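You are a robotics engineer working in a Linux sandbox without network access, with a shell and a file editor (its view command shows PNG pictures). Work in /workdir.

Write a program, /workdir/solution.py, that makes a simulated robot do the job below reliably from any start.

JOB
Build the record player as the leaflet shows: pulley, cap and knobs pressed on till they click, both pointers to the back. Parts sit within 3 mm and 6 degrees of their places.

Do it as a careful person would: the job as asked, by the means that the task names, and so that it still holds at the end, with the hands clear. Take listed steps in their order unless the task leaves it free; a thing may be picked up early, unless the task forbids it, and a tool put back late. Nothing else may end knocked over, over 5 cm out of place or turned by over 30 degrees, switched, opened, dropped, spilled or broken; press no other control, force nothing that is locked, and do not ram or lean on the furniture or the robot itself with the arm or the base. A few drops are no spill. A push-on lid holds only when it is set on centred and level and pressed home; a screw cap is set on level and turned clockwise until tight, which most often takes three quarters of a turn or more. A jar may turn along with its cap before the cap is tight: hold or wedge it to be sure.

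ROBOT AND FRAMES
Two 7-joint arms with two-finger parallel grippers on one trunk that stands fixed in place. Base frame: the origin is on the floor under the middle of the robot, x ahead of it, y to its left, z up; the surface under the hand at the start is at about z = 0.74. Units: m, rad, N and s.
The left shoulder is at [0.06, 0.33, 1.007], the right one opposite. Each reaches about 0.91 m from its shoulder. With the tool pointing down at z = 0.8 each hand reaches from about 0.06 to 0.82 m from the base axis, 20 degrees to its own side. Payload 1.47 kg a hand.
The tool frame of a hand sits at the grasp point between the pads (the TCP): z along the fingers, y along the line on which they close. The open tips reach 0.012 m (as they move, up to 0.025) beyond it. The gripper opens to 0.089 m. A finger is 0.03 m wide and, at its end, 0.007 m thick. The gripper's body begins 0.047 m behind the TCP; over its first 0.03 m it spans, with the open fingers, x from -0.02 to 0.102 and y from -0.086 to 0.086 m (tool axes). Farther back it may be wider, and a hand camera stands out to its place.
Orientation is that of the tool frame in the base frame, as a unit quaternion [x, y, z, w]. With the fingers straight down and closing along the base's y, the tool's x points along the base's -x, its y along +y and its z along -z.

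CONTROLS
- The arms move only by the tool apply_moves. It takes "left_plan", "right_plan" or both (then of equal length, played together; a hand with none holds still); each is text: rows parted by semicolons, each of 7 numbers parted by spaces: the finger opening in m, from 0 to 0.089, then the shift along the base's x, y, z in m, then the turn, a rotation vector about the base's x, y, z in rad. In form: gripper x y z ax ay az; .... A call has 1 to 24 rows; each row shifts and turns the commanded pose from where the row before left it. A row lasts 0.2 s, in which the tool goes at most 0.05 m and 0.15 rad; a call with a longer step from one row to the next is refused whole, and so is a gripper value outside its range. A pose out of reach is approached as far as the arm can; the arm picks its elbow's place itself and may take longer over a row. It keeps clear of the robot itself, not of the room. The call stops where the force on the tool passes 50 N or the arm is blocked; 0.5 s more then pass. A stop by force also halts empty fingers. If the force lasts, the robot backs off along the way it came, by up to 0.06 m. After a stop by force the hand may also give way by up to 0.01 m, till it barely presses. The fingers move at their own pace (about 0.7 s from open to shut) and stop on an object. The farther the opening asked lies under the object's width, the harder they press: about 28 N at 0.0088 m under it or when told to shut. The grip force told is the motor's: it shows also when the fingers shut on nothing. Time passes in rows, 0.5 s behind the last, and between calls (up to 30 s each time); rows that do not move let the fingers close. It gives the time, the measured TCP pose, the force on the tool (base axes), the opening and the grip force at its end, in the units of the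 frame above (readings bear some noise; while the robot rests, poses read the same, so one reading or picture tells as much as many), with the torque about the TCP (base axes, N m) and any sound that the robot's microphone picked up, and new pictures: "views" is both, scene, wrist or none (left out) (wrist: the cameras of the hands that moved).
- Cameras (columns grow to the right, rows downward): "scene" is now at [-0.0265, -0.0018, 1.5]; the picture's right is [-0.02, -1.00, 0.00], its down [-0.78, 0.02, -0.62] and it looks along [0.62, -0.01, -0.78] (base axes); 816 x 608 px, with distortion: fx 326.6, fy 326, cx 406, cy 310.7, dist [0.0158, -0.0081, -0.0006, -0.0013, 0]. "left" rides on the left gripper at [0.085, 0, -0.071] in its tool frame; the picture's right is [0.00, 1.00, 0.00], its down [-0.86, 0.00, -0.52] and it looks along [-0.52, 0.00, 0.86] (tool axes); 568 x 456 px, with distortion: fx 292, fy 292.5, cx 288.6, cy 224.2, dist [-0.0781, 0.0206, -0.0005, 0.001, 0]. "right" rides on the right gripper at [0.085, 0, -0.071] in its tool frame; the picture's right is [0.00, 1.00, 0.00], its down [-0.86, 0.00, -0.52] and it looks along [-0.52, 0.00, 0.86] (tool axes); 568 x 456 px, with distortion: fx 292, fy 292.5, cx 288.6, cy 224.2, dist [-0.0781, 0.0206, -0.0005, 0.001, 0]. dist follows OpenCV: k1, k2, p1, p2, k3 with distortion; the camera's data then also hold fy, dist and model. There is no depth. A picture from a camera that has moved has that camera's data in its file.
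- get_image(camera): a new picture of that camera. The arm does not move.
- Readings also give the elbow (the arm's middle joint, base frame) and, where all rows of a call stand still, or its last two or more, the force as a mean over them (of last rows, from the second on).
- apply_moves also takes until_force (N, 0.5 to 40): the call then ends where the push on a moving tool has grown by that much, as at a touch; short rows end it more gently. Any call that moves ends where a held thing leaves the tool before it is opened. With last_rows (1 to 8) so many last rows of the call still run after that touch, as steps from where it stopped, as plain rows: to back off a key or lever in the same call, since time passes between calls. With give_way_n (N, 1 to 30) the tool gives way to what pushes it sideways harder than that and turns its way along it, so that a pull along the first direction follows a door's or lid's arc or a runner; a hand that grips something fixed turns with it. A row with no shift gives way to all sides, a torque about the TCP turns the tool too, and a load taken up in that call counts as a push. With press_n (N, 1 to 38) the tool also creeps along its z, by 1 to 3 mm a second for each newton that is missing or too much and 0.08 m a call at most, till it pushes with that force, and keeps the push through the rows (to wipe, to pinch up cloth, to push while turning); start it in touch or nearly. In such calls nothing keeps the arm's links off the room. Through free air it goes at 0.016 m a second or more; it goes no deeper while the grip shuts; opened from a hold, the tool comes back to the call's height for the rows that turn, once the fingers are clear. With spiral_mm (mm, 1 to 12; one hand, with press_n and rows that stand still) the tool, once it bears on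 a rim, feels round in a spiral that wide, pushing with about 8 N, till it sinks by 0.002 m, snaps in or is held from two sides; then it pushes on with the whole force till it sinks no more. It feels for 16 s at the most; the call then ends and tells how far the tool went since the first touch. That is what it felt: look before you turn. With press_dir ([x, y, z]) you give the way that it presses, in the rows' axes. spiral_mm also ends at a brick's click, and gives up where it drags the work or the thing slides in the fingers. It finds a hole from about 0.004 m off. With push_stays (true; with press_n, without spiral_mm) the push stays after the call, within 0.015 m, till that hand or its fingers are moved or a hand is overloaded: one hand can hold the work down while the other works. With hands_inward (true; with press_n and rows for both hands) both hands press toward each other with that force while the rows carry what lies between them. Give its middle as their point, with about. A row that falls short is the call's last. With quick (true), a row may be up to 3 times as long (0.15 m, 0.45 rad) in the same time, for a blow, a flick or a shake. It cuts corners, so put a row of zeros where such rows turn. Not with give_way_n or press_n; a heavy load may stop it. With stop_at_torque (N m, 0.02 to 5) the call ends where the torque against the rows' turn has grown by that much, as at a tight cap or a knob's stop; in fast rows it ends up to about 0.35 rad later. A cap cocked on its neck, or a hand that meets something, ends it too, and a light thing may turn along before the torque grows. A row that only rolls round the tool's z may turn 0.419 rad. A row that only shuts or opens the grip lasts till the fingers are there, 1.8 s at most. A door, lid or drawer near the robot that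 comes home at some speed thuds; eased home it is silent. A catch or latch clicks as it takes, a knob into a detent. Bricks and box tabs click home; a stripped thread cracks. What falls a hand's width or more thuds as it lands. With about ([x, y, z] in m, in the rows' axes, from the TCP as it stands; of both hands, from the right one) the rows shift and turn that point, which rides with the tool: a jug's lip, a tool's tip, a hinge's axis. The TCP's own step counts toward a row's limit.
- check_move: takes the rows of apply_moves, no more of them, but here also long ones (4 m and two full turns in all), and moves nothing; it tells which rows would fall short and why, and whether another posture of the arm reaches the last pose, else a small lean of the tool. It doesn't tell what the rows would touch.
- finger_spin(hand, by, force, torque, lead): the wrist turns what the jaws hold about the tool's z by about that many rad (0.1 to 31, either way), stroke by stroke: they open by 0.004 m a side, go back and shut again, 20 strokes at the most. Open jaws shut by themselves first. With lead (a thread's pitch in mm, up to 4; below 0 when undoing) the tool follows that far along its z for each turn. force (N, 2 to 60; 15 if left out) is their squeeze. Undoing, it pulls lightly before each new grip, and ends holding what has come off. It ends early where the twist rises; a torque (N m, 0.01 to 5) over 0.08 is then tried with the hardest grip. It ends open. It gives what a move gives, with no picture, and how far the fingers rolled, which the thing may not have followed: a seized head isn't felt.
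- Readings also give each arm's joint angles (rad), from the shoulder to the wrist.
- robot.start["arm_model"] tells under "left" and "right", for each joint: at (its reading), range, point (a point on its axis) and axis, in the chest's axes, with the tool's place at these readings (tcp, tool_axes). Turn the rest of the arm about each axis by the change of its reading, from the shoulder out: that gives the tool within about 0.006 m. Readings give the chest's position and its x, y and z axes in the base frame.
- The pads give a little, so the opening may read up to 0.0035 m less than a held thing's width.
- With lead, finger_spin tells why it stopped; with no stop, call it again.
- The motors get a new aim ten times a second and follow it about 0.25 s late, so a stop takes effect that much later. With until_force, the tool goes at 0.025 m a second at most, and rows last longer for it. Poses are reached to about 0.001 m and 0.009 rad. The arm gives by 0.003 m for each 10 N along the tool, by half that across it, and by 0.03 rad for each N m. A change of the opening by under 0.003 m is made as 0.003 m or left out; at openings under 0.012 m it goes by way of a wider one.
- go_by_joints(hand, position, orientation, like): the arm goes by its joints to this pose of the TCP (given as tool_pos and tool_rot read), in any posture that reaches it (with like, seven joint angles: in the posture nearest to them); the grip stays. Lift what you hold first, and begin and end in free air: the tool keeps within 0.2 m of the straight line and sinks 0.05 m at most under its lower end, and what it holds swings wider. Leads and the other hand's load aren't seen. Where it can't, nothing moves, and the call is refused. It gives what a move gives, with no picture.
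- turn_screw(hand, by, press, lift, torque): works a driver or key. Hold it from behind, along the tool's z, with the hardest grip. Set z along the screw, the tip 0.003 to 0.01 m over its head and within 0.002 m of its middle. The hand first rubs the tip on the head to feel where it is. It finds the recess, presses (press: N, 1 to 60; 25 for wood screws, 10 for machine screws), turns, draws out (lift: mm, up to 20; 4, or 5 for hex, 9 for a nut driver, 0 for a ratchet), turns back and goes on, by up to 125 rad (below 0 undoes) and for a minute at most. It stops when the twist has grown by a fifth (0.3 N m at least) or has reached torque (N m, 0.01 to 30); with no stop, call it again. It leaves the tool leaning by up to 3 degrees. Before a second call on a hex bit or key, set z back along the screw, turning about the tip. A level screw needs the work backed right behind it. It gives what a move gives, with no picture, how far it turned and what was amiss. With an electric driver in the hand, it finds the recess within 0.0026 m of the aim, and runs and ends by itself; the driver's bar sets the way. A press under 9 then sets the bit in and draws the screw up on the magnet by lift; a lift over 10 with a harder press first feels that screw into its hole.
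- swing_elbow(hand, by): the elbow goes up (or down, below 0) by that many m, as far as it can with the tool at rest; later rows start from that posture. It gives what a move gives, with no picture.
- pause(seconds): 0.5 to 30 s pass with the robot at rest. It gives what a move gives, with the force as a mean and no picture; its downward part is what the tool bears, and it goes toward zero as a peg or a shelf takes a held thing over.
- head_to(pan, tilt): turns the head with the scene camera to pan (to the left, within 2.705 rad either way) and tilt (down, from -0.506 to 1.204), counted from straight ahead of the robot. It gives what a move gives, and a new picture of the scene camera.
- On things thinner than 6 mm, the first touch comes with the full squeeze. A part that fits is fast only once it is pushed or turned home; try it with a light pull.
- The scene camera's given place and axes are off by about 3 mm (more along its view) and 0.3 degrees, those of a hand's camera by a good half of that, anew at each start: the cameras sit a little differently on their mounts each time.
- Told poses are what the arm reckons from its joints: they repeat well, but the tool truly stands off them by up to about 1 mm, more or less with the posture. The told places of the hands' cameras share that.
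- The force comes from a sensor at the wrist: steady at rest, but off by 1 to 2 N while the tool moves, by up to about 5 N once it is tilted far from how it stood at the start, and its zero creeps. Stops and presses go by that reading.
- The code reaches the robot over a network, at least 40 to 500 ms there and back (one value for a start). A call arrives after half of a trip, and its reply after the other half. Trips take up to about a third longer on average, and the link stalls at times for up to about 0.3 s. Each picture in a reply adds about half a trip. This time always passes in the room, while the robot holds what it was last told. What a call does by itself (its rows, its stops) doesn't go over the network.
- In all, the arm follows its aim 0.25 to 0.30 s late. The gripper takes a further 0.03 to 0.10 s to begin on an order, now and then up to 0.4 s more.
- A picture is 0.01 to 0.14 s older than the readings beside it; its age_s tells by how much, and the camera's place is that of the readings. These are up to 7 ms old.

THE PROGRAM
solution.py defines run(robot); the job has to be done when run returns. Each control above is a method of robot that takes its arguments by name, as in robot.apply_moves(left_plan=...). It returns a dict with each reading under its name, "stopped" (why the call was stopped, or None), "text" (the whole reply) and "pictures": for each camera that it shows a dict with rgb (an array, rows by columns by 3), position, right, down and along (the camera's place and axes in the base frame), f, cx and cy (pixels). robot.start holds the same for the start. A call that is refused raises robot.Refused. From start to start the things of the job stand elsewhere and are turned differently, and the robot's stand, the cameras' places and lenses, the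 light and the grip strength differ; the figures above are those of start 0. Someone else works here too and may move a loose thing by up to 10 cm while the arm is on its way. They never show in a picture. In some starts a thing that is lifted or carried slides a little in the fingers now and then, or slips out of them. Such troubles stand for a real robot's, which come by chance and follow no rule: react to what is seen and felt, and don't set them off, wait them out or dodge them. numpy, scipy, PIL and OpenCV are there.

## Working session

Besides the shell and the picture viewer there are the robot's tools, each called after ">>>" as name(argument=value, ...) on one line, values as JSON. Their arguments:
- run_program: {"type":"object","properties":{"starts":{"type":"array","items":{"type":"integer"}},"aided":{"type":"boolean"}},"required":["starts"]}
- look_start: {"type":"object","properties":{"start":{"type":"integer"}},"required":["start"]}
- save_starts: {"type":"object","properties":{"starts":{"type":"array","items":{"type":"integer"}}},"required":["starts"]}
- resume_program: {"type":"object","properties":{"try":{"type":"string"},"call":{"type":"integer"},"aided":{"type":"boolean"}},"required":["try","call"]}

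Start 0 reads:
time_s: 0.0
left_tool_pos: [0.4788, 0.1064, 1.0172]
left_tool_rot: [-0.001, 1.0, 0.0, 0.0]
left_contact_force: [0.0, 0.0, 0.0]
left_torque: [0.0, 0.0, 0.0]
left_width: 0.0888
left_finger_force: 0.0
left_joint angles: [0.401, -0.01, 0.089, 1.908, 0.002, 1.244, -2.651]
left_elbow: [0.1029, 0.307, 1.3009]
right_tool_pos: [0.3995, -0.2337, 1.0932]
right_tool_rot: [0.0, 1.0, 0.0, 0.0]
right_contact_force: [0.0, 0.0, 0.0]
right_torque: [0.0, 0.0, 0.0]
right_width: 0.0888
right_finger_force: 0.0
right_joint angles: [1.351, -0.654, -0.744, 2.063, -0.424, 1.59, -2.431]
right_elbow: [0.0631, -0.482, 1.2629]
chest position: [-0.0001, 0.0001, 1.0069]
chest axes: [[1.0, 0.0004, 0.0], [-0.0004, 1.0, 0.0], [0.0, 0.0, 1.0]]
head pan, tilt: [-0.024, 0.901]
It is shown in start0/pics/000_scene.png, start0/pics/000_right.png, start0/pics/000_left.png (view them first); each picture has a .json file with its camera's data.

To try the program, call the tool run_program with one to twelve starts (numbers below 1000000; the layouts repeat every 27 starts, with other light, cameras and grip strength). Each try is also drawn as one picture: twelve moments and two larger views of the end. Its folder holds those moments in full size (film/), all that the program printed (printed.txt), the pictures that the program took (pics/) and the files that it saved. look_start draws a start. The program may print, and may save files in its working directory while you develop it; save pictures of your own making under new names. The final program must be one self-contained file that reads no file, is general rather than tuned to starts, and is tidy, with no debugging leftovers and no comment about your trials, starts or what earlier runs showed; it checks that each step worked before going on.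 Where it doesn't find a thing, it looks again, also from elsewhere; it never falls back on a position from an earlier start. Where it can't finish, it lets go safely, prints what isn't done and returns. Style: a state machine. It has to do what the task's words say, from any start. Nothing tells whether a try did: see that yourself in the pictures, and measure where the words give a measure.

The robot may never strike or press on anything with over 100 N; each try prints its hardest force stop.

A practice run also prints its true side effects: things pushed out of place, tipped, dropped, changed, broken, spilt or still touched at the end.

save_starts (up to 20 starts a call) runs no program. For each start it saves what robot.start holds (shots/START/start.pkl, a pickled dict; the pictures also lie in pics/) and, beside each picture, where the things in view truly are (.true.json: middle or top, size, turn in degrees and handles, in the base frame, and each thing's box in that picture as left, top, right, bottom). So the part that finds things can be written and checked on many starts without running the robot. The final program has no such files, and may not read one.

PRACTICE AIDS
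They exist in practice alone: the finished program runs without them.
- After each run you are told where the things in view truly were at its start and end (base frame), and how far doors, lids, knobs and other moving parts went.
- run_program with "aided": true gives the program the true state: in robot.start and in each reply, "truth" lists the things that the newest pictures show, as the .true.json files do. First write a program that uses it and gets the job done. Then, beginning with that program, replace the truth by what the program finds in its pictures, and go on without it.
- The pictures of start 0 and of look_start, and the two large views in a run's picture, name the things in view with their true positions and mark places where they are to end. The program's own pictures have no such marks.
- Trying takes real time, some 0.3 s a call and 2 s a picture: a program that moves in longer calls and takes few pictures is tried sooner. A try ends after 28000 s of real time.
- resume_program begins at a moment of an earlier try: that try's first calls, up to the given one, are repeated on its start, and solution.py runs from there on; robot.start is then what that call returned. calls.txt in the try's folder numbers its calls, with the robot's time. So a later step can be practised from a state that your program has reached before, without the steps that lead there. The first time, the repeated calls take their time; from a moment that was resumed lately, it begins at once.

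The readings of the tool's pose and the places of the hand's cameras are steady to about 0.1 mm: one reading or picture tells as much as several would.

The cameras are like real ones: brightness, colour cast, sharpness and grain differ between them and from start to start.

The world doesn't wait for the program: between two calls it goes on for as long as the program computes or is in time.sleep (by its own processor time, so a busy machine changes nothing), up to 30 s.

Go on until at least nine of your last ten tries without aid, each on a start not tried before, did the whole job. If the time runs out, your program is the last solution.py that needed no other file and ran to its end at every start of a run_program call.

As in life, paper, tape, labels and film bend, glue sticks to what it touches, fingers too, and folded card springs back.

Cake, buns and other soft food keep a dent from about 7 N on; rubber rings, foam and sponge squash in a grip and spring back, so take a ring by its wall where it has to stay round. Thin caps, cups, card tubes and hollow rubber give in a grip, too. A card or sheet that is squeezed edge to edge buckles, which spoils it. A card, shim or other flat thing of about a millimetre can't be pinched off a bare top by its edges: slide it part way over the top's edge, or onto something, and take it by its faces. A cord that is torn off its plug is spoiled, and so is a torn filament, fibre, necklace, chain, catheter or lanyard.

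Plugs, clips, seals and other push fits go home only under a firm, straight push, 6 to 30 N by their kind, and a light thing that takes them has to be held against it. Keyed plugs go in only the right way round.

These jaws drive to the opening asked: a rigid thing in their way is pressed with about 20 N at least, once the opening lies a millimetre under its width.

```bash
cd /workdir; ls -laR . | head -50; cat start0/pics/*.json; nproc; free -g; python3 -c "import numpy, scipy, cv2, PIL; print(numpy.__version__, scipy.__version__, cv2.__version__, PIL.__version__)"; pip list 2>/dev/null
```

```text
.:
total 16
drwxr-xr-x  4 agent agent 4096 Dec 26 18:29 .
drwxr-xr-x 22 root  root  4096 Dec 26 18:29 ..
drwxr-xr-x  2 agent agent 4096 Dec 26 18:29 pics
drwxr-xr-x  3 agent agent 4096 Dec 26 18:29 start0

./pics:
total 8
drwxr-xr-x 2 agent agent 4096 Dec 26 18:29 .
drwxr-xr-x 4 agent agent 4096 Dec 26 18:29 ..

./start0:
total 12
drwxr-xr-x 3 agent agent 4096 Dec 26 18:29 .
drwxr-xr-x 4 agent agent 4096 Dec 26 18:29 ..
drwxr-xr-x 2 agent agent 4096 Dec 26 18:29 pics

./start0/pics:
total 1296
drwxr-xr-x 2 agent agent   4096 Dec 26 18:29 .
drwxr-xr-x 3 agent agent   4096 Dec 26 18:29 ..
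-rw-r--r-- 1 agent agent    274 Jan  1  1970 000_left.json
-rw-r--r-- 1 agent agent 349952 Jan  1  1970 000_left.png
-rw-r--r-- 1 agent agent    274 Jan  1  1970 000_right.json
-rw-r--r-- 1 agent agent 390452 Jan  1  1970 000_right.png
-rw-r--r-- 1 agent agent    277 Jan  1  1970 000_scene.json
-rw-r--r-- 1 agent agent 558245 Jan  1  1970 000_scene.png
{"position": [0.3954, 0.1057, 1.0866], "right": [-0.0005, 1.0, -0.0011], "down": [0.8564, 0.001, 0.5162], "along": [0.5162, -0.0006, -0.8564], "f": 292.0, "cx": 288.6, "cy": 224.2, "fy": 292.5, "dist": [-0.0781, 0.0206, -0.0005, 0.001, 0], "model": "radial", "age_s": 0.101}{"position": [0.3138, -0.234, 1.1638], "right": [0.0001, 1.0, -0.0008], "down": [0.8566, 0.0003, 0.5161], "along": [0.5161, -0.0008, -0.8566], "f": 292.0, "cx": 288.6, "cy": 224.2, "fy": 292.5, "dist": [-0.0781, 0.0206, -0.0005, 0.001, 0], "model": "radial", "age_s": 0.109}{"position": [-0.0265, -0.0018, 1.5], "right": [-0.0241, -0.9997, 0.0], "down": [-0.7832, 0.0189, -0.6215], "along": [0.6213, -0.015, -0.7834], "f": 326.6, "cx": 406.0, "cy": 310.7, "fy": 326.0, "dist": [0.0158, -0.0081, -0.0006, -0.0013, 0], "model": "radial", "age_s": 0.091}2
               total        used        free      shared  buff/cache   available
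Mem:               3           0           3           0           0           3
Swap:              0           0           0
2.3.5 1.16.1 4.12.0 12.3.0
```

View /workdir/start0/pics/000_scene.png

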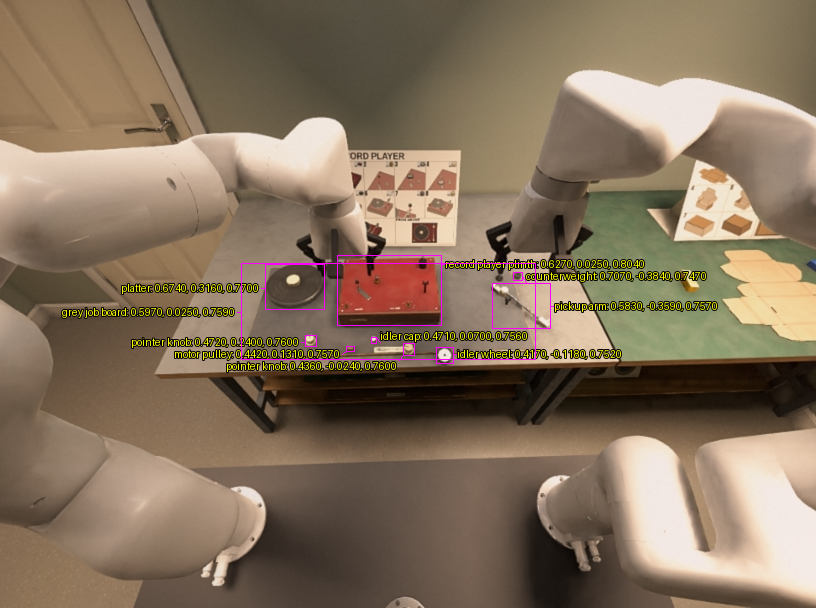

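View /workdir/start0/pics/000_left.png

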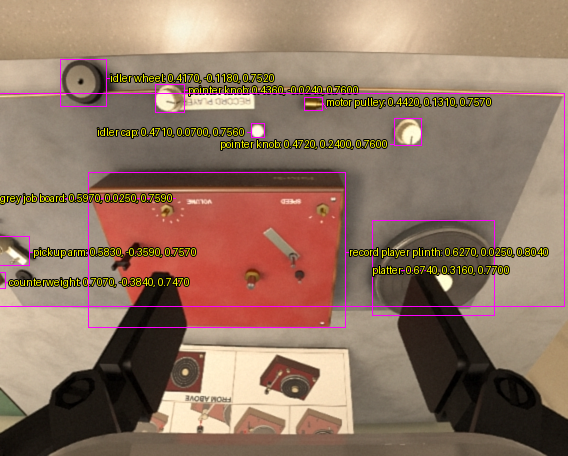

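View /workdir/start0/pics/000_right.png

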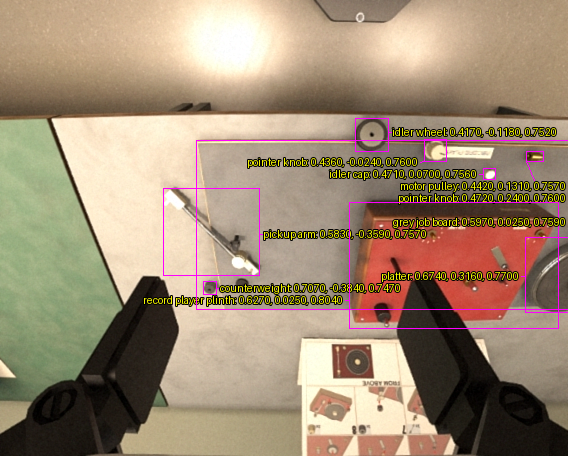

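>>> save_starts(starts=[0,1,2,3,4,5,6,7,8,9,10,11,12,13,14,15,16,17,18,19])

```text
shots/0: start.pkl, pics/000_scene.true.json, pics/000_right.true.json, pics/000_left.true.json
shots/1: start.pkl, pics/000_scene.true.json, pics/000_right.true.json, pics/000_left.true.json
shots/2: start.pkl, pics/000_scene.true.json, pics/000_right.true.json, pics/000_left.true.json
shots/3: start.pkl, pics/000_scene.true.json, pics/000_right.true.json, pics/000_left.true.json
shots/4: start.pkl, pics/000_scene.true.json, pics/000_right.true.json, pics/000_left.true.json
shots/5: start.pkl, pics/000_scene.true.json, pics/000_right.true.json, pics/000_left.true.json
shots/6: start.pkl, pics/000_scene.true.json, pics/000_right.true.json, pics/000_left.true.json
shots/7: start.pkl, pics/000_scene.true.json, pics/000_right.true.json, pics/000_left.true.json
shots/8: start.pkl, pics/000_scene.true.json, pics/000_right.true.json, pics/000_left.true.json
shots/9: start.pkl, pics/000_scene.true.json, pics/000_right.true.json, pics/000_left.true.json
shots/10: start.pkl, pics/000_scene.true.json, pics/000_right.true.json, pics/000_left.true.json
shots/11: start.pkl, pics/000_scene.true.json, pics/000_right.true.json, pics/000_left.true.json
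shots/12: start.pkl, pics/000_scene.true.json, pics/000_right.true.json, pics/000_left.true.json
shots/13: start.pkl, pics/000_scene.true.json, pics/000_right.true.json, pics/000_left.true.json
shots/14: start.pkl, pics/000_scene.true.json, pics/000_right.true.json, pics/000_left.true.json
shots/15: start.pkl, pics/000_scene.true.json, pics/000_right.true.json, pics/000_left.true.json
shots/16: start.pkl, pics/000_scene.true.json, pics/000_right.true.json, pics/000_left.true.json
shots/17: start.pkl, pics/000_scene.true.json, pics/000_right.true.json, pics/000_left.true.json
shots/18: start.pkl, pics/000_scene.true.json, pics/000_right.true.json, pics/000_left.true.json
shots/19: start.pkl, pics/000_scene.true.json, pics/000_right.true.json, pics/000_left.true.json
```

>>> look_start(start=1)

```text
time_s: 0.0
left_tool_pos: [0.4135, 0.2082, 1.0879]
left_tool_rot: [0.0, 1.0, 0.0, 0.0]
left_contact_force: [0.0, 0.0, 0.0]
left_torque: [0.0, 0.0, 0.0]
left_width: 0.0889
left_finger_force: 0.0
left_joint angles: [0.651, -0.365, -0.258, 2.046, -0.093, 1.452, -2.721]
left_elbow: [0.0231, 0.3748, 1.2992]
right_tool_pos: [0.3589, -0.157, 1.0885]
right_tool_rot: [0.0, 1.0, 0.0, 0.0]
right_contact_force: [0.0, 0.0, 0.0]
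right_torque: [0.0, 0.0, 0.0]
right_width: 0.0889
right_finger_force: 0.1
right_joint angles: [1.117, -0.508, -0.442, 2.115, -0.211, 1.494, -2.4]
right_elbow: [0.0359, -0.4311, 1.2861]
chest position: [-0.0001, -0.0, 1.0069]
chest axes: [[1.0, 0.0, 0.0], [0.0, 1.0, 0.0], [0.0, 0.0, 1.0]]
head pan, tilt: [0.112, 0.913]
pictures: runs/002_start1/pics/000_scene.png, runs/002_start1/pics/000_right.png, runs/002_start1/pics/000_left.png
```

```bash
cd /workdir; cat shots/0/pics/000_scene.true.json; echo; python3 -c "
import pickle
d=pickle.load(open('shots/0/start.pkl','rb'))
for k,v in d.items():
    if k=='pictures':
        for c,p in v.items(): print(c,{a:(b.shape if hasattr(b,'shape') and b.ndim>1 else b) for a,b in p.items()})
    else: print(k,repr(v))
"; ls -R shots/0
```

```text
{"time_s": 0.0, "things": [{"name": "idler wheel", "centre": [0.417, -0.118, 0.752], "size": [0.042, 0.042, 0.009], "yaw": -177.0, "tilt": 21, "foot_top_z": [0.74, 0.764], "box": [436, 347, 453, 363]}, {"name": "platter", "centre": [0.674, 0.316, 0.77], "size": [0.17, 0.17, 0.038], "yaw": 45.0, "tilt": 0, "foot_top_z": [0.751, 0.789], "box": [265, 264, 324, 309]}, {"name": "pickup arm", "centre": [0.583, -0.359, 0.757], "size": [0.031, 0.2, 0.025], "yaw": -49.0, "tilt": 7, "foot_top_z": [0.733, 0.782], "box": [492, 283, 550, 328]}, {"name": "counterweight", "centre": [0.707, -0.384, 0.747], "size": [0.022, 0.021, 0.015], "yaw": 171.0, "tilt": 0, "foot_top_z": [0.74, 0.755], "box": [513, 272, 522, 280]}, {"name": "motor pulley", "centre": [0.442, 0.131, 0.757], "size": [0.013, 0.013, 0.018], "yaw": 86.0, "tilt": 90, "foot_top_z": [0.751, 0.764], "box": [346, 346, 354, 351]}, {"name": "idler cap", "centre": [0.471, 0.07, 0.756], "size": [0.014, 0.014, 0.01], "yaw": 110.0, "tilt": 0, "foot_top_z":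 [0.751, 0.76], "box": [371, 337, 376, 343]}, {"name": "pointer knob", "centre": [0.436, -0.024, 0.76], "size": [0.022, 0.022, 0.018], "yaw": -15.0, "tilt": 0, "foot_top_z": [0.751, 0.769], "box": [403, 343, 414, 355]}, {"name": "pointer knob", "centre": [0.472, 0.24, 0.76], "size": [0.022, 0.022, 0.018], "yaw": -86.0, "tilt": 0, "foot_top_z": [0.751, 0.769], "box": [305, 335, 316, 346]}, {"name": "record player plinth", "centre": [0.627, 0.025, 0.804], "size": [0.28, 0.22, 0.106], "yaw": -90.0, "tilt": 0, "foot_top_z": [0.751, 0.857], "box": [337, 255, 441, 325]}, {"name": "grey job board", "centre": [0.597, 0.025, 0.759], "size": [0.78, 0.34, 0.039], "yaw": -90.0, "tilt": 0, "foot_top_z": [0.74, 0.779], "box": [241, 263, 535, 359]}]}
stopped None
text 'time_s: 0.0\nleft_tool_pos: [0.4788, 0.1064, 1.0172]\nleft_tool_rot: [-0.001, 1.0, 0.0, 0.0]\nleft_contact_force: [0.0, 0.0, 0.0]\nleft_torque: [0.0, 0.0, 0.0]\nleft_width: 0.0888\nleft_finger_force: 0.0\nleft_joint angles: [0.401, -0.01, 0.089, 1.908, 0.002, 1.244, -2.651]\nleft_elbow: [0.1029, 0.307, 1.3009]\nright_tool_pos: [0.3995, -0.2337, 1.0932]\nright_tool_rot: [0.0, 1.0, 0.0, 0.0]\nright_contact_force: [0.0, 0.0, 0.0]\nright_torque: [0.0, 0.0, 0.0]\nright_width: 0.0888\nright_finger_force: 0.0\nright_joint angles: [1.351, -0.654, -0.744, 2.063, -0.424, 1.59, -2.431]\nright_elbow: [0.0631, -0.482, 1.2629]\nchest position: [-0.0001, 0.0001, 1.0069]\nchest axes: [[1.0, 0.0004, 0.0], [-0.0004, 1.0, 0.0], [0.0, 0.0, 1.0]]\nhead pan, tilt: [-0.024, 0.901]'
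time_s 0.0
left_tool_pos [0.4788, 0.1064, 1.0172]
left_tool_rot [-0.001, 1.0, 0.0, 0.0]
left_contact_force [0.0, 0.0, 0.0]
left_torque [0.0, 0.0, 0.0]
left_width 0.0888
left_finger_force 0.0
left_joint angles [0.401, -0.01, 0.089, 1.908, 0.002, 1.244, -2.651]
left_elbow [0.1029, 0.307, 1.3009]
right_tool_pos [0.3995, -0.2337, 1.0932]
right_tool_rot [0.0, 1.0, 0.0, 0.0]
right_contact_force [0.0, 0.0, 0.0]
right_torque [0.0, 0.0, 0.0]
right_width 0.0888
right_finger_force 0.0
right_joint angles [1.351, -0.654, -0.744, 2.063, -0.424, 1.59, -2.431]
right_elbow [0.0631, -0.482, 1.2629]
chest position [-0.0001, 0.0001, 1.0069]
chest axes [[1.0, 0.0004, 0.0], [-0.0004, 1.0, 0.0], [0.0, 0.0, 1.0]]
head pan, tilt [-0.024, 0.901]
scene {'position': array([-0.0265, -0.0018,  1.5   ]), 'right': array([-0.0241, -0.9997,  0.    ]), 'down': array([-0.7832,  0.0189, -0.6215]), 'along': array([ 0.6213, -0.015 , -0.7834]), 'f': 326.6, 'cx': 406.0, 'cy': 310.7, 'fy': 326.0, 'dist': array([ 0.0158, -0.0081, -0.0006, -0.0013,  0.    ]), 'model': 'radial', 'age_s': 0.091, 'rgb': (608, 816, 3)}
right {'position': array([ 0.3138, -0.234 ,  1.1638]), 'right': array([ 1.e-04,  1.e+00, -8.e-04]), 'down': array([8.566e-01, 3.000e-04, 5.161e-01]), 'along': array([ 5.161e-01, -8.000e-04, -8.566e-01]), 'f': 292.0, 'cx': 288.6, 'cy': 224.2, 'fy': 292.5, 'dist': array([-0.0781,  0.0206, -0.0005,  0.001 ,  0.    ]), 'model': 'radial', 'age_s': 0.109, 'rgb': (456, 568, 3)}
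left {'position': array([0.3954, 0.1057, 1.0866]), 'right': array([-5.0e-04,  1.0e+00, -1.1e-03]), 'down': array([0.8564, 0.001 , 0.5162]), 'along': array([ 5.162e-01, -6.000e-04, -8.564e-01]), 'f': 292.0, 'cx': 288.6, 'cy': 224.2, 'fy': 292.5, 'dist': array([-0.0781,  0.0206, -0.0005,  0.001 ,  0.    ]), 'model': 'radial', 'age_s': 0.101, 'rgb': (456, 568, 3)}
arm_model {'left': {'at': [0.40073, -0.01047, 0.08954, 1.90817, 0.00105, 1.24372, -2.65081], 'range': [[-3.05433, 3.05433], [-2.02458, 2.05949], [-3.05433, 3.05433], [-0.05236, 3.15905], [-3.05433, 3.05433], [-1.65806, 3.10669], [-3.05433, 3.05433]], 'point': [[0.06, 0.33, 0.0], [0.06, 0.33, 0.0], [0.0572, 0.3312, 0.293], [0.1035, 0.3065, 0.2935], [0.4116, 0.142, 0.2569], [0.4116, 0.142, 0.2569], [0.4787, 0.1063, 0.16]], 'axis': [[0.0, 0.0, -1.0], [0.3901, 0.9208, 0.0], [0.0096, -0.0041, -0.9999], [0.4709, 0.8822, 0.0009], [-0.8356, 0.4457, 0.3211], [0.4706, 0.8823, 0.0], [-0.0001, 0.0001, 1.0]], 'slides': [False, False, False, False, False, False, False], 'tcp': [0.4787, 0.1063, 0.0102], 'tool_axes': [[-1.0, -0.0008, -0.0001], [-0.0008, 1.0, -0.0001], [0.0001, -0.0001, -1.0]]}, 'right': {'at': [1.35071, -0.65397, -0.74421, 2.06333, -0.42464, 1.58982, -2.43089], 'range': [[-3.05433, 3.05433], [-2.02458, 2.05949], [-3.05433, 3.05433], [-0.05236, 3.15905], [-3.05433, 3.05433], [-1.65806, 3.10669], [-3.05433, 3.05433]], 'point': [[0.06, -0.33, 0.0], [0.06, -0.33, 0.0], [0.0211, -0.5039, 0.2326], [0.0625, -0.4818, 0.2561], [0.3418, -0.2834, 0.3331], [0.3418, -0.2834, 0.3331], [0.3994, -0.2338, 0.2361]], 'axis': [[0.0, 0.0, 1.0], [-0.9759, 0.2184, 0.0], [-0.1328, -0.5936, 0.7937], [-0.6005, 0.6853, 0.412], [0.7576, 0.6524, 0.0189], [-0.6525, 0.7578, 0.0001], [-0.0001, 0.0, -1.0]], 'slides': [False, False, False, False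, False, False, False], 'tcp': [0.3994, -0.2338, 0.0863], 'tool_axes': [[-1.0, -0.0003, 0.0001], [-0.0003, 1.0, 0.0], [-0.0001, 0.0, -1.0]]}}
shots/0:
pics
start.pkl

shots/0/pics:
000_left.json
000_left.png
000_left.true.json
000_right.json
000_right.png
000_right.true.json
000_scene.json
000_scene.png
000_scene.true.json
```

View /workdir/runs/002_start1/pics/000_scene.png

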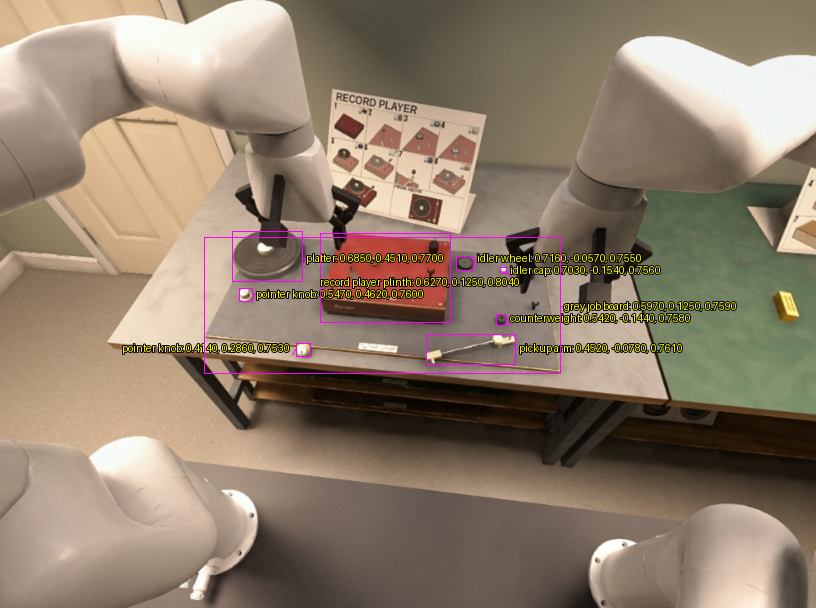

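>>> save_starts(starts=[20,21,22,23,24,25,26,27,28])

```text
shots/20: start.pkl, pics/000_scene.true.json, pics/000_right.true.json, pics/000_left.true.json
shots/21: start.pkl, pics/000_scene.true.json, pics/000_right.true.json, pics/000_left.true.json
shots/22: start.pkl, pics/000_scene.true.json, pics/000_right.true.json, pics/000_left.true.json
shots/23: start.pkl, pics/000_scene.true.json, pics/000_right.true.json, pics/000_left.true.json
shots/24: start.pkl, pics/000_scene.true.json, pics/000_right.true.json, pics/000_left.true.json
shots/25: start.pkl, pics/000_scene.true.json, pics/000_right.true.json, pics/000_left.true.json
shots/26: start.pkl, pics/000_scene.true.json, pics/000_right.true.json, pics/000_left.true.json
shots/27: start.pkl, pics/000_scene.true.json, pics/000_right.true.json, pics/000_left.true.json
shots/28: start.pkl, pics/000_scene.true.json, pics/000_right.true.json, pics/000_left.true.json
```

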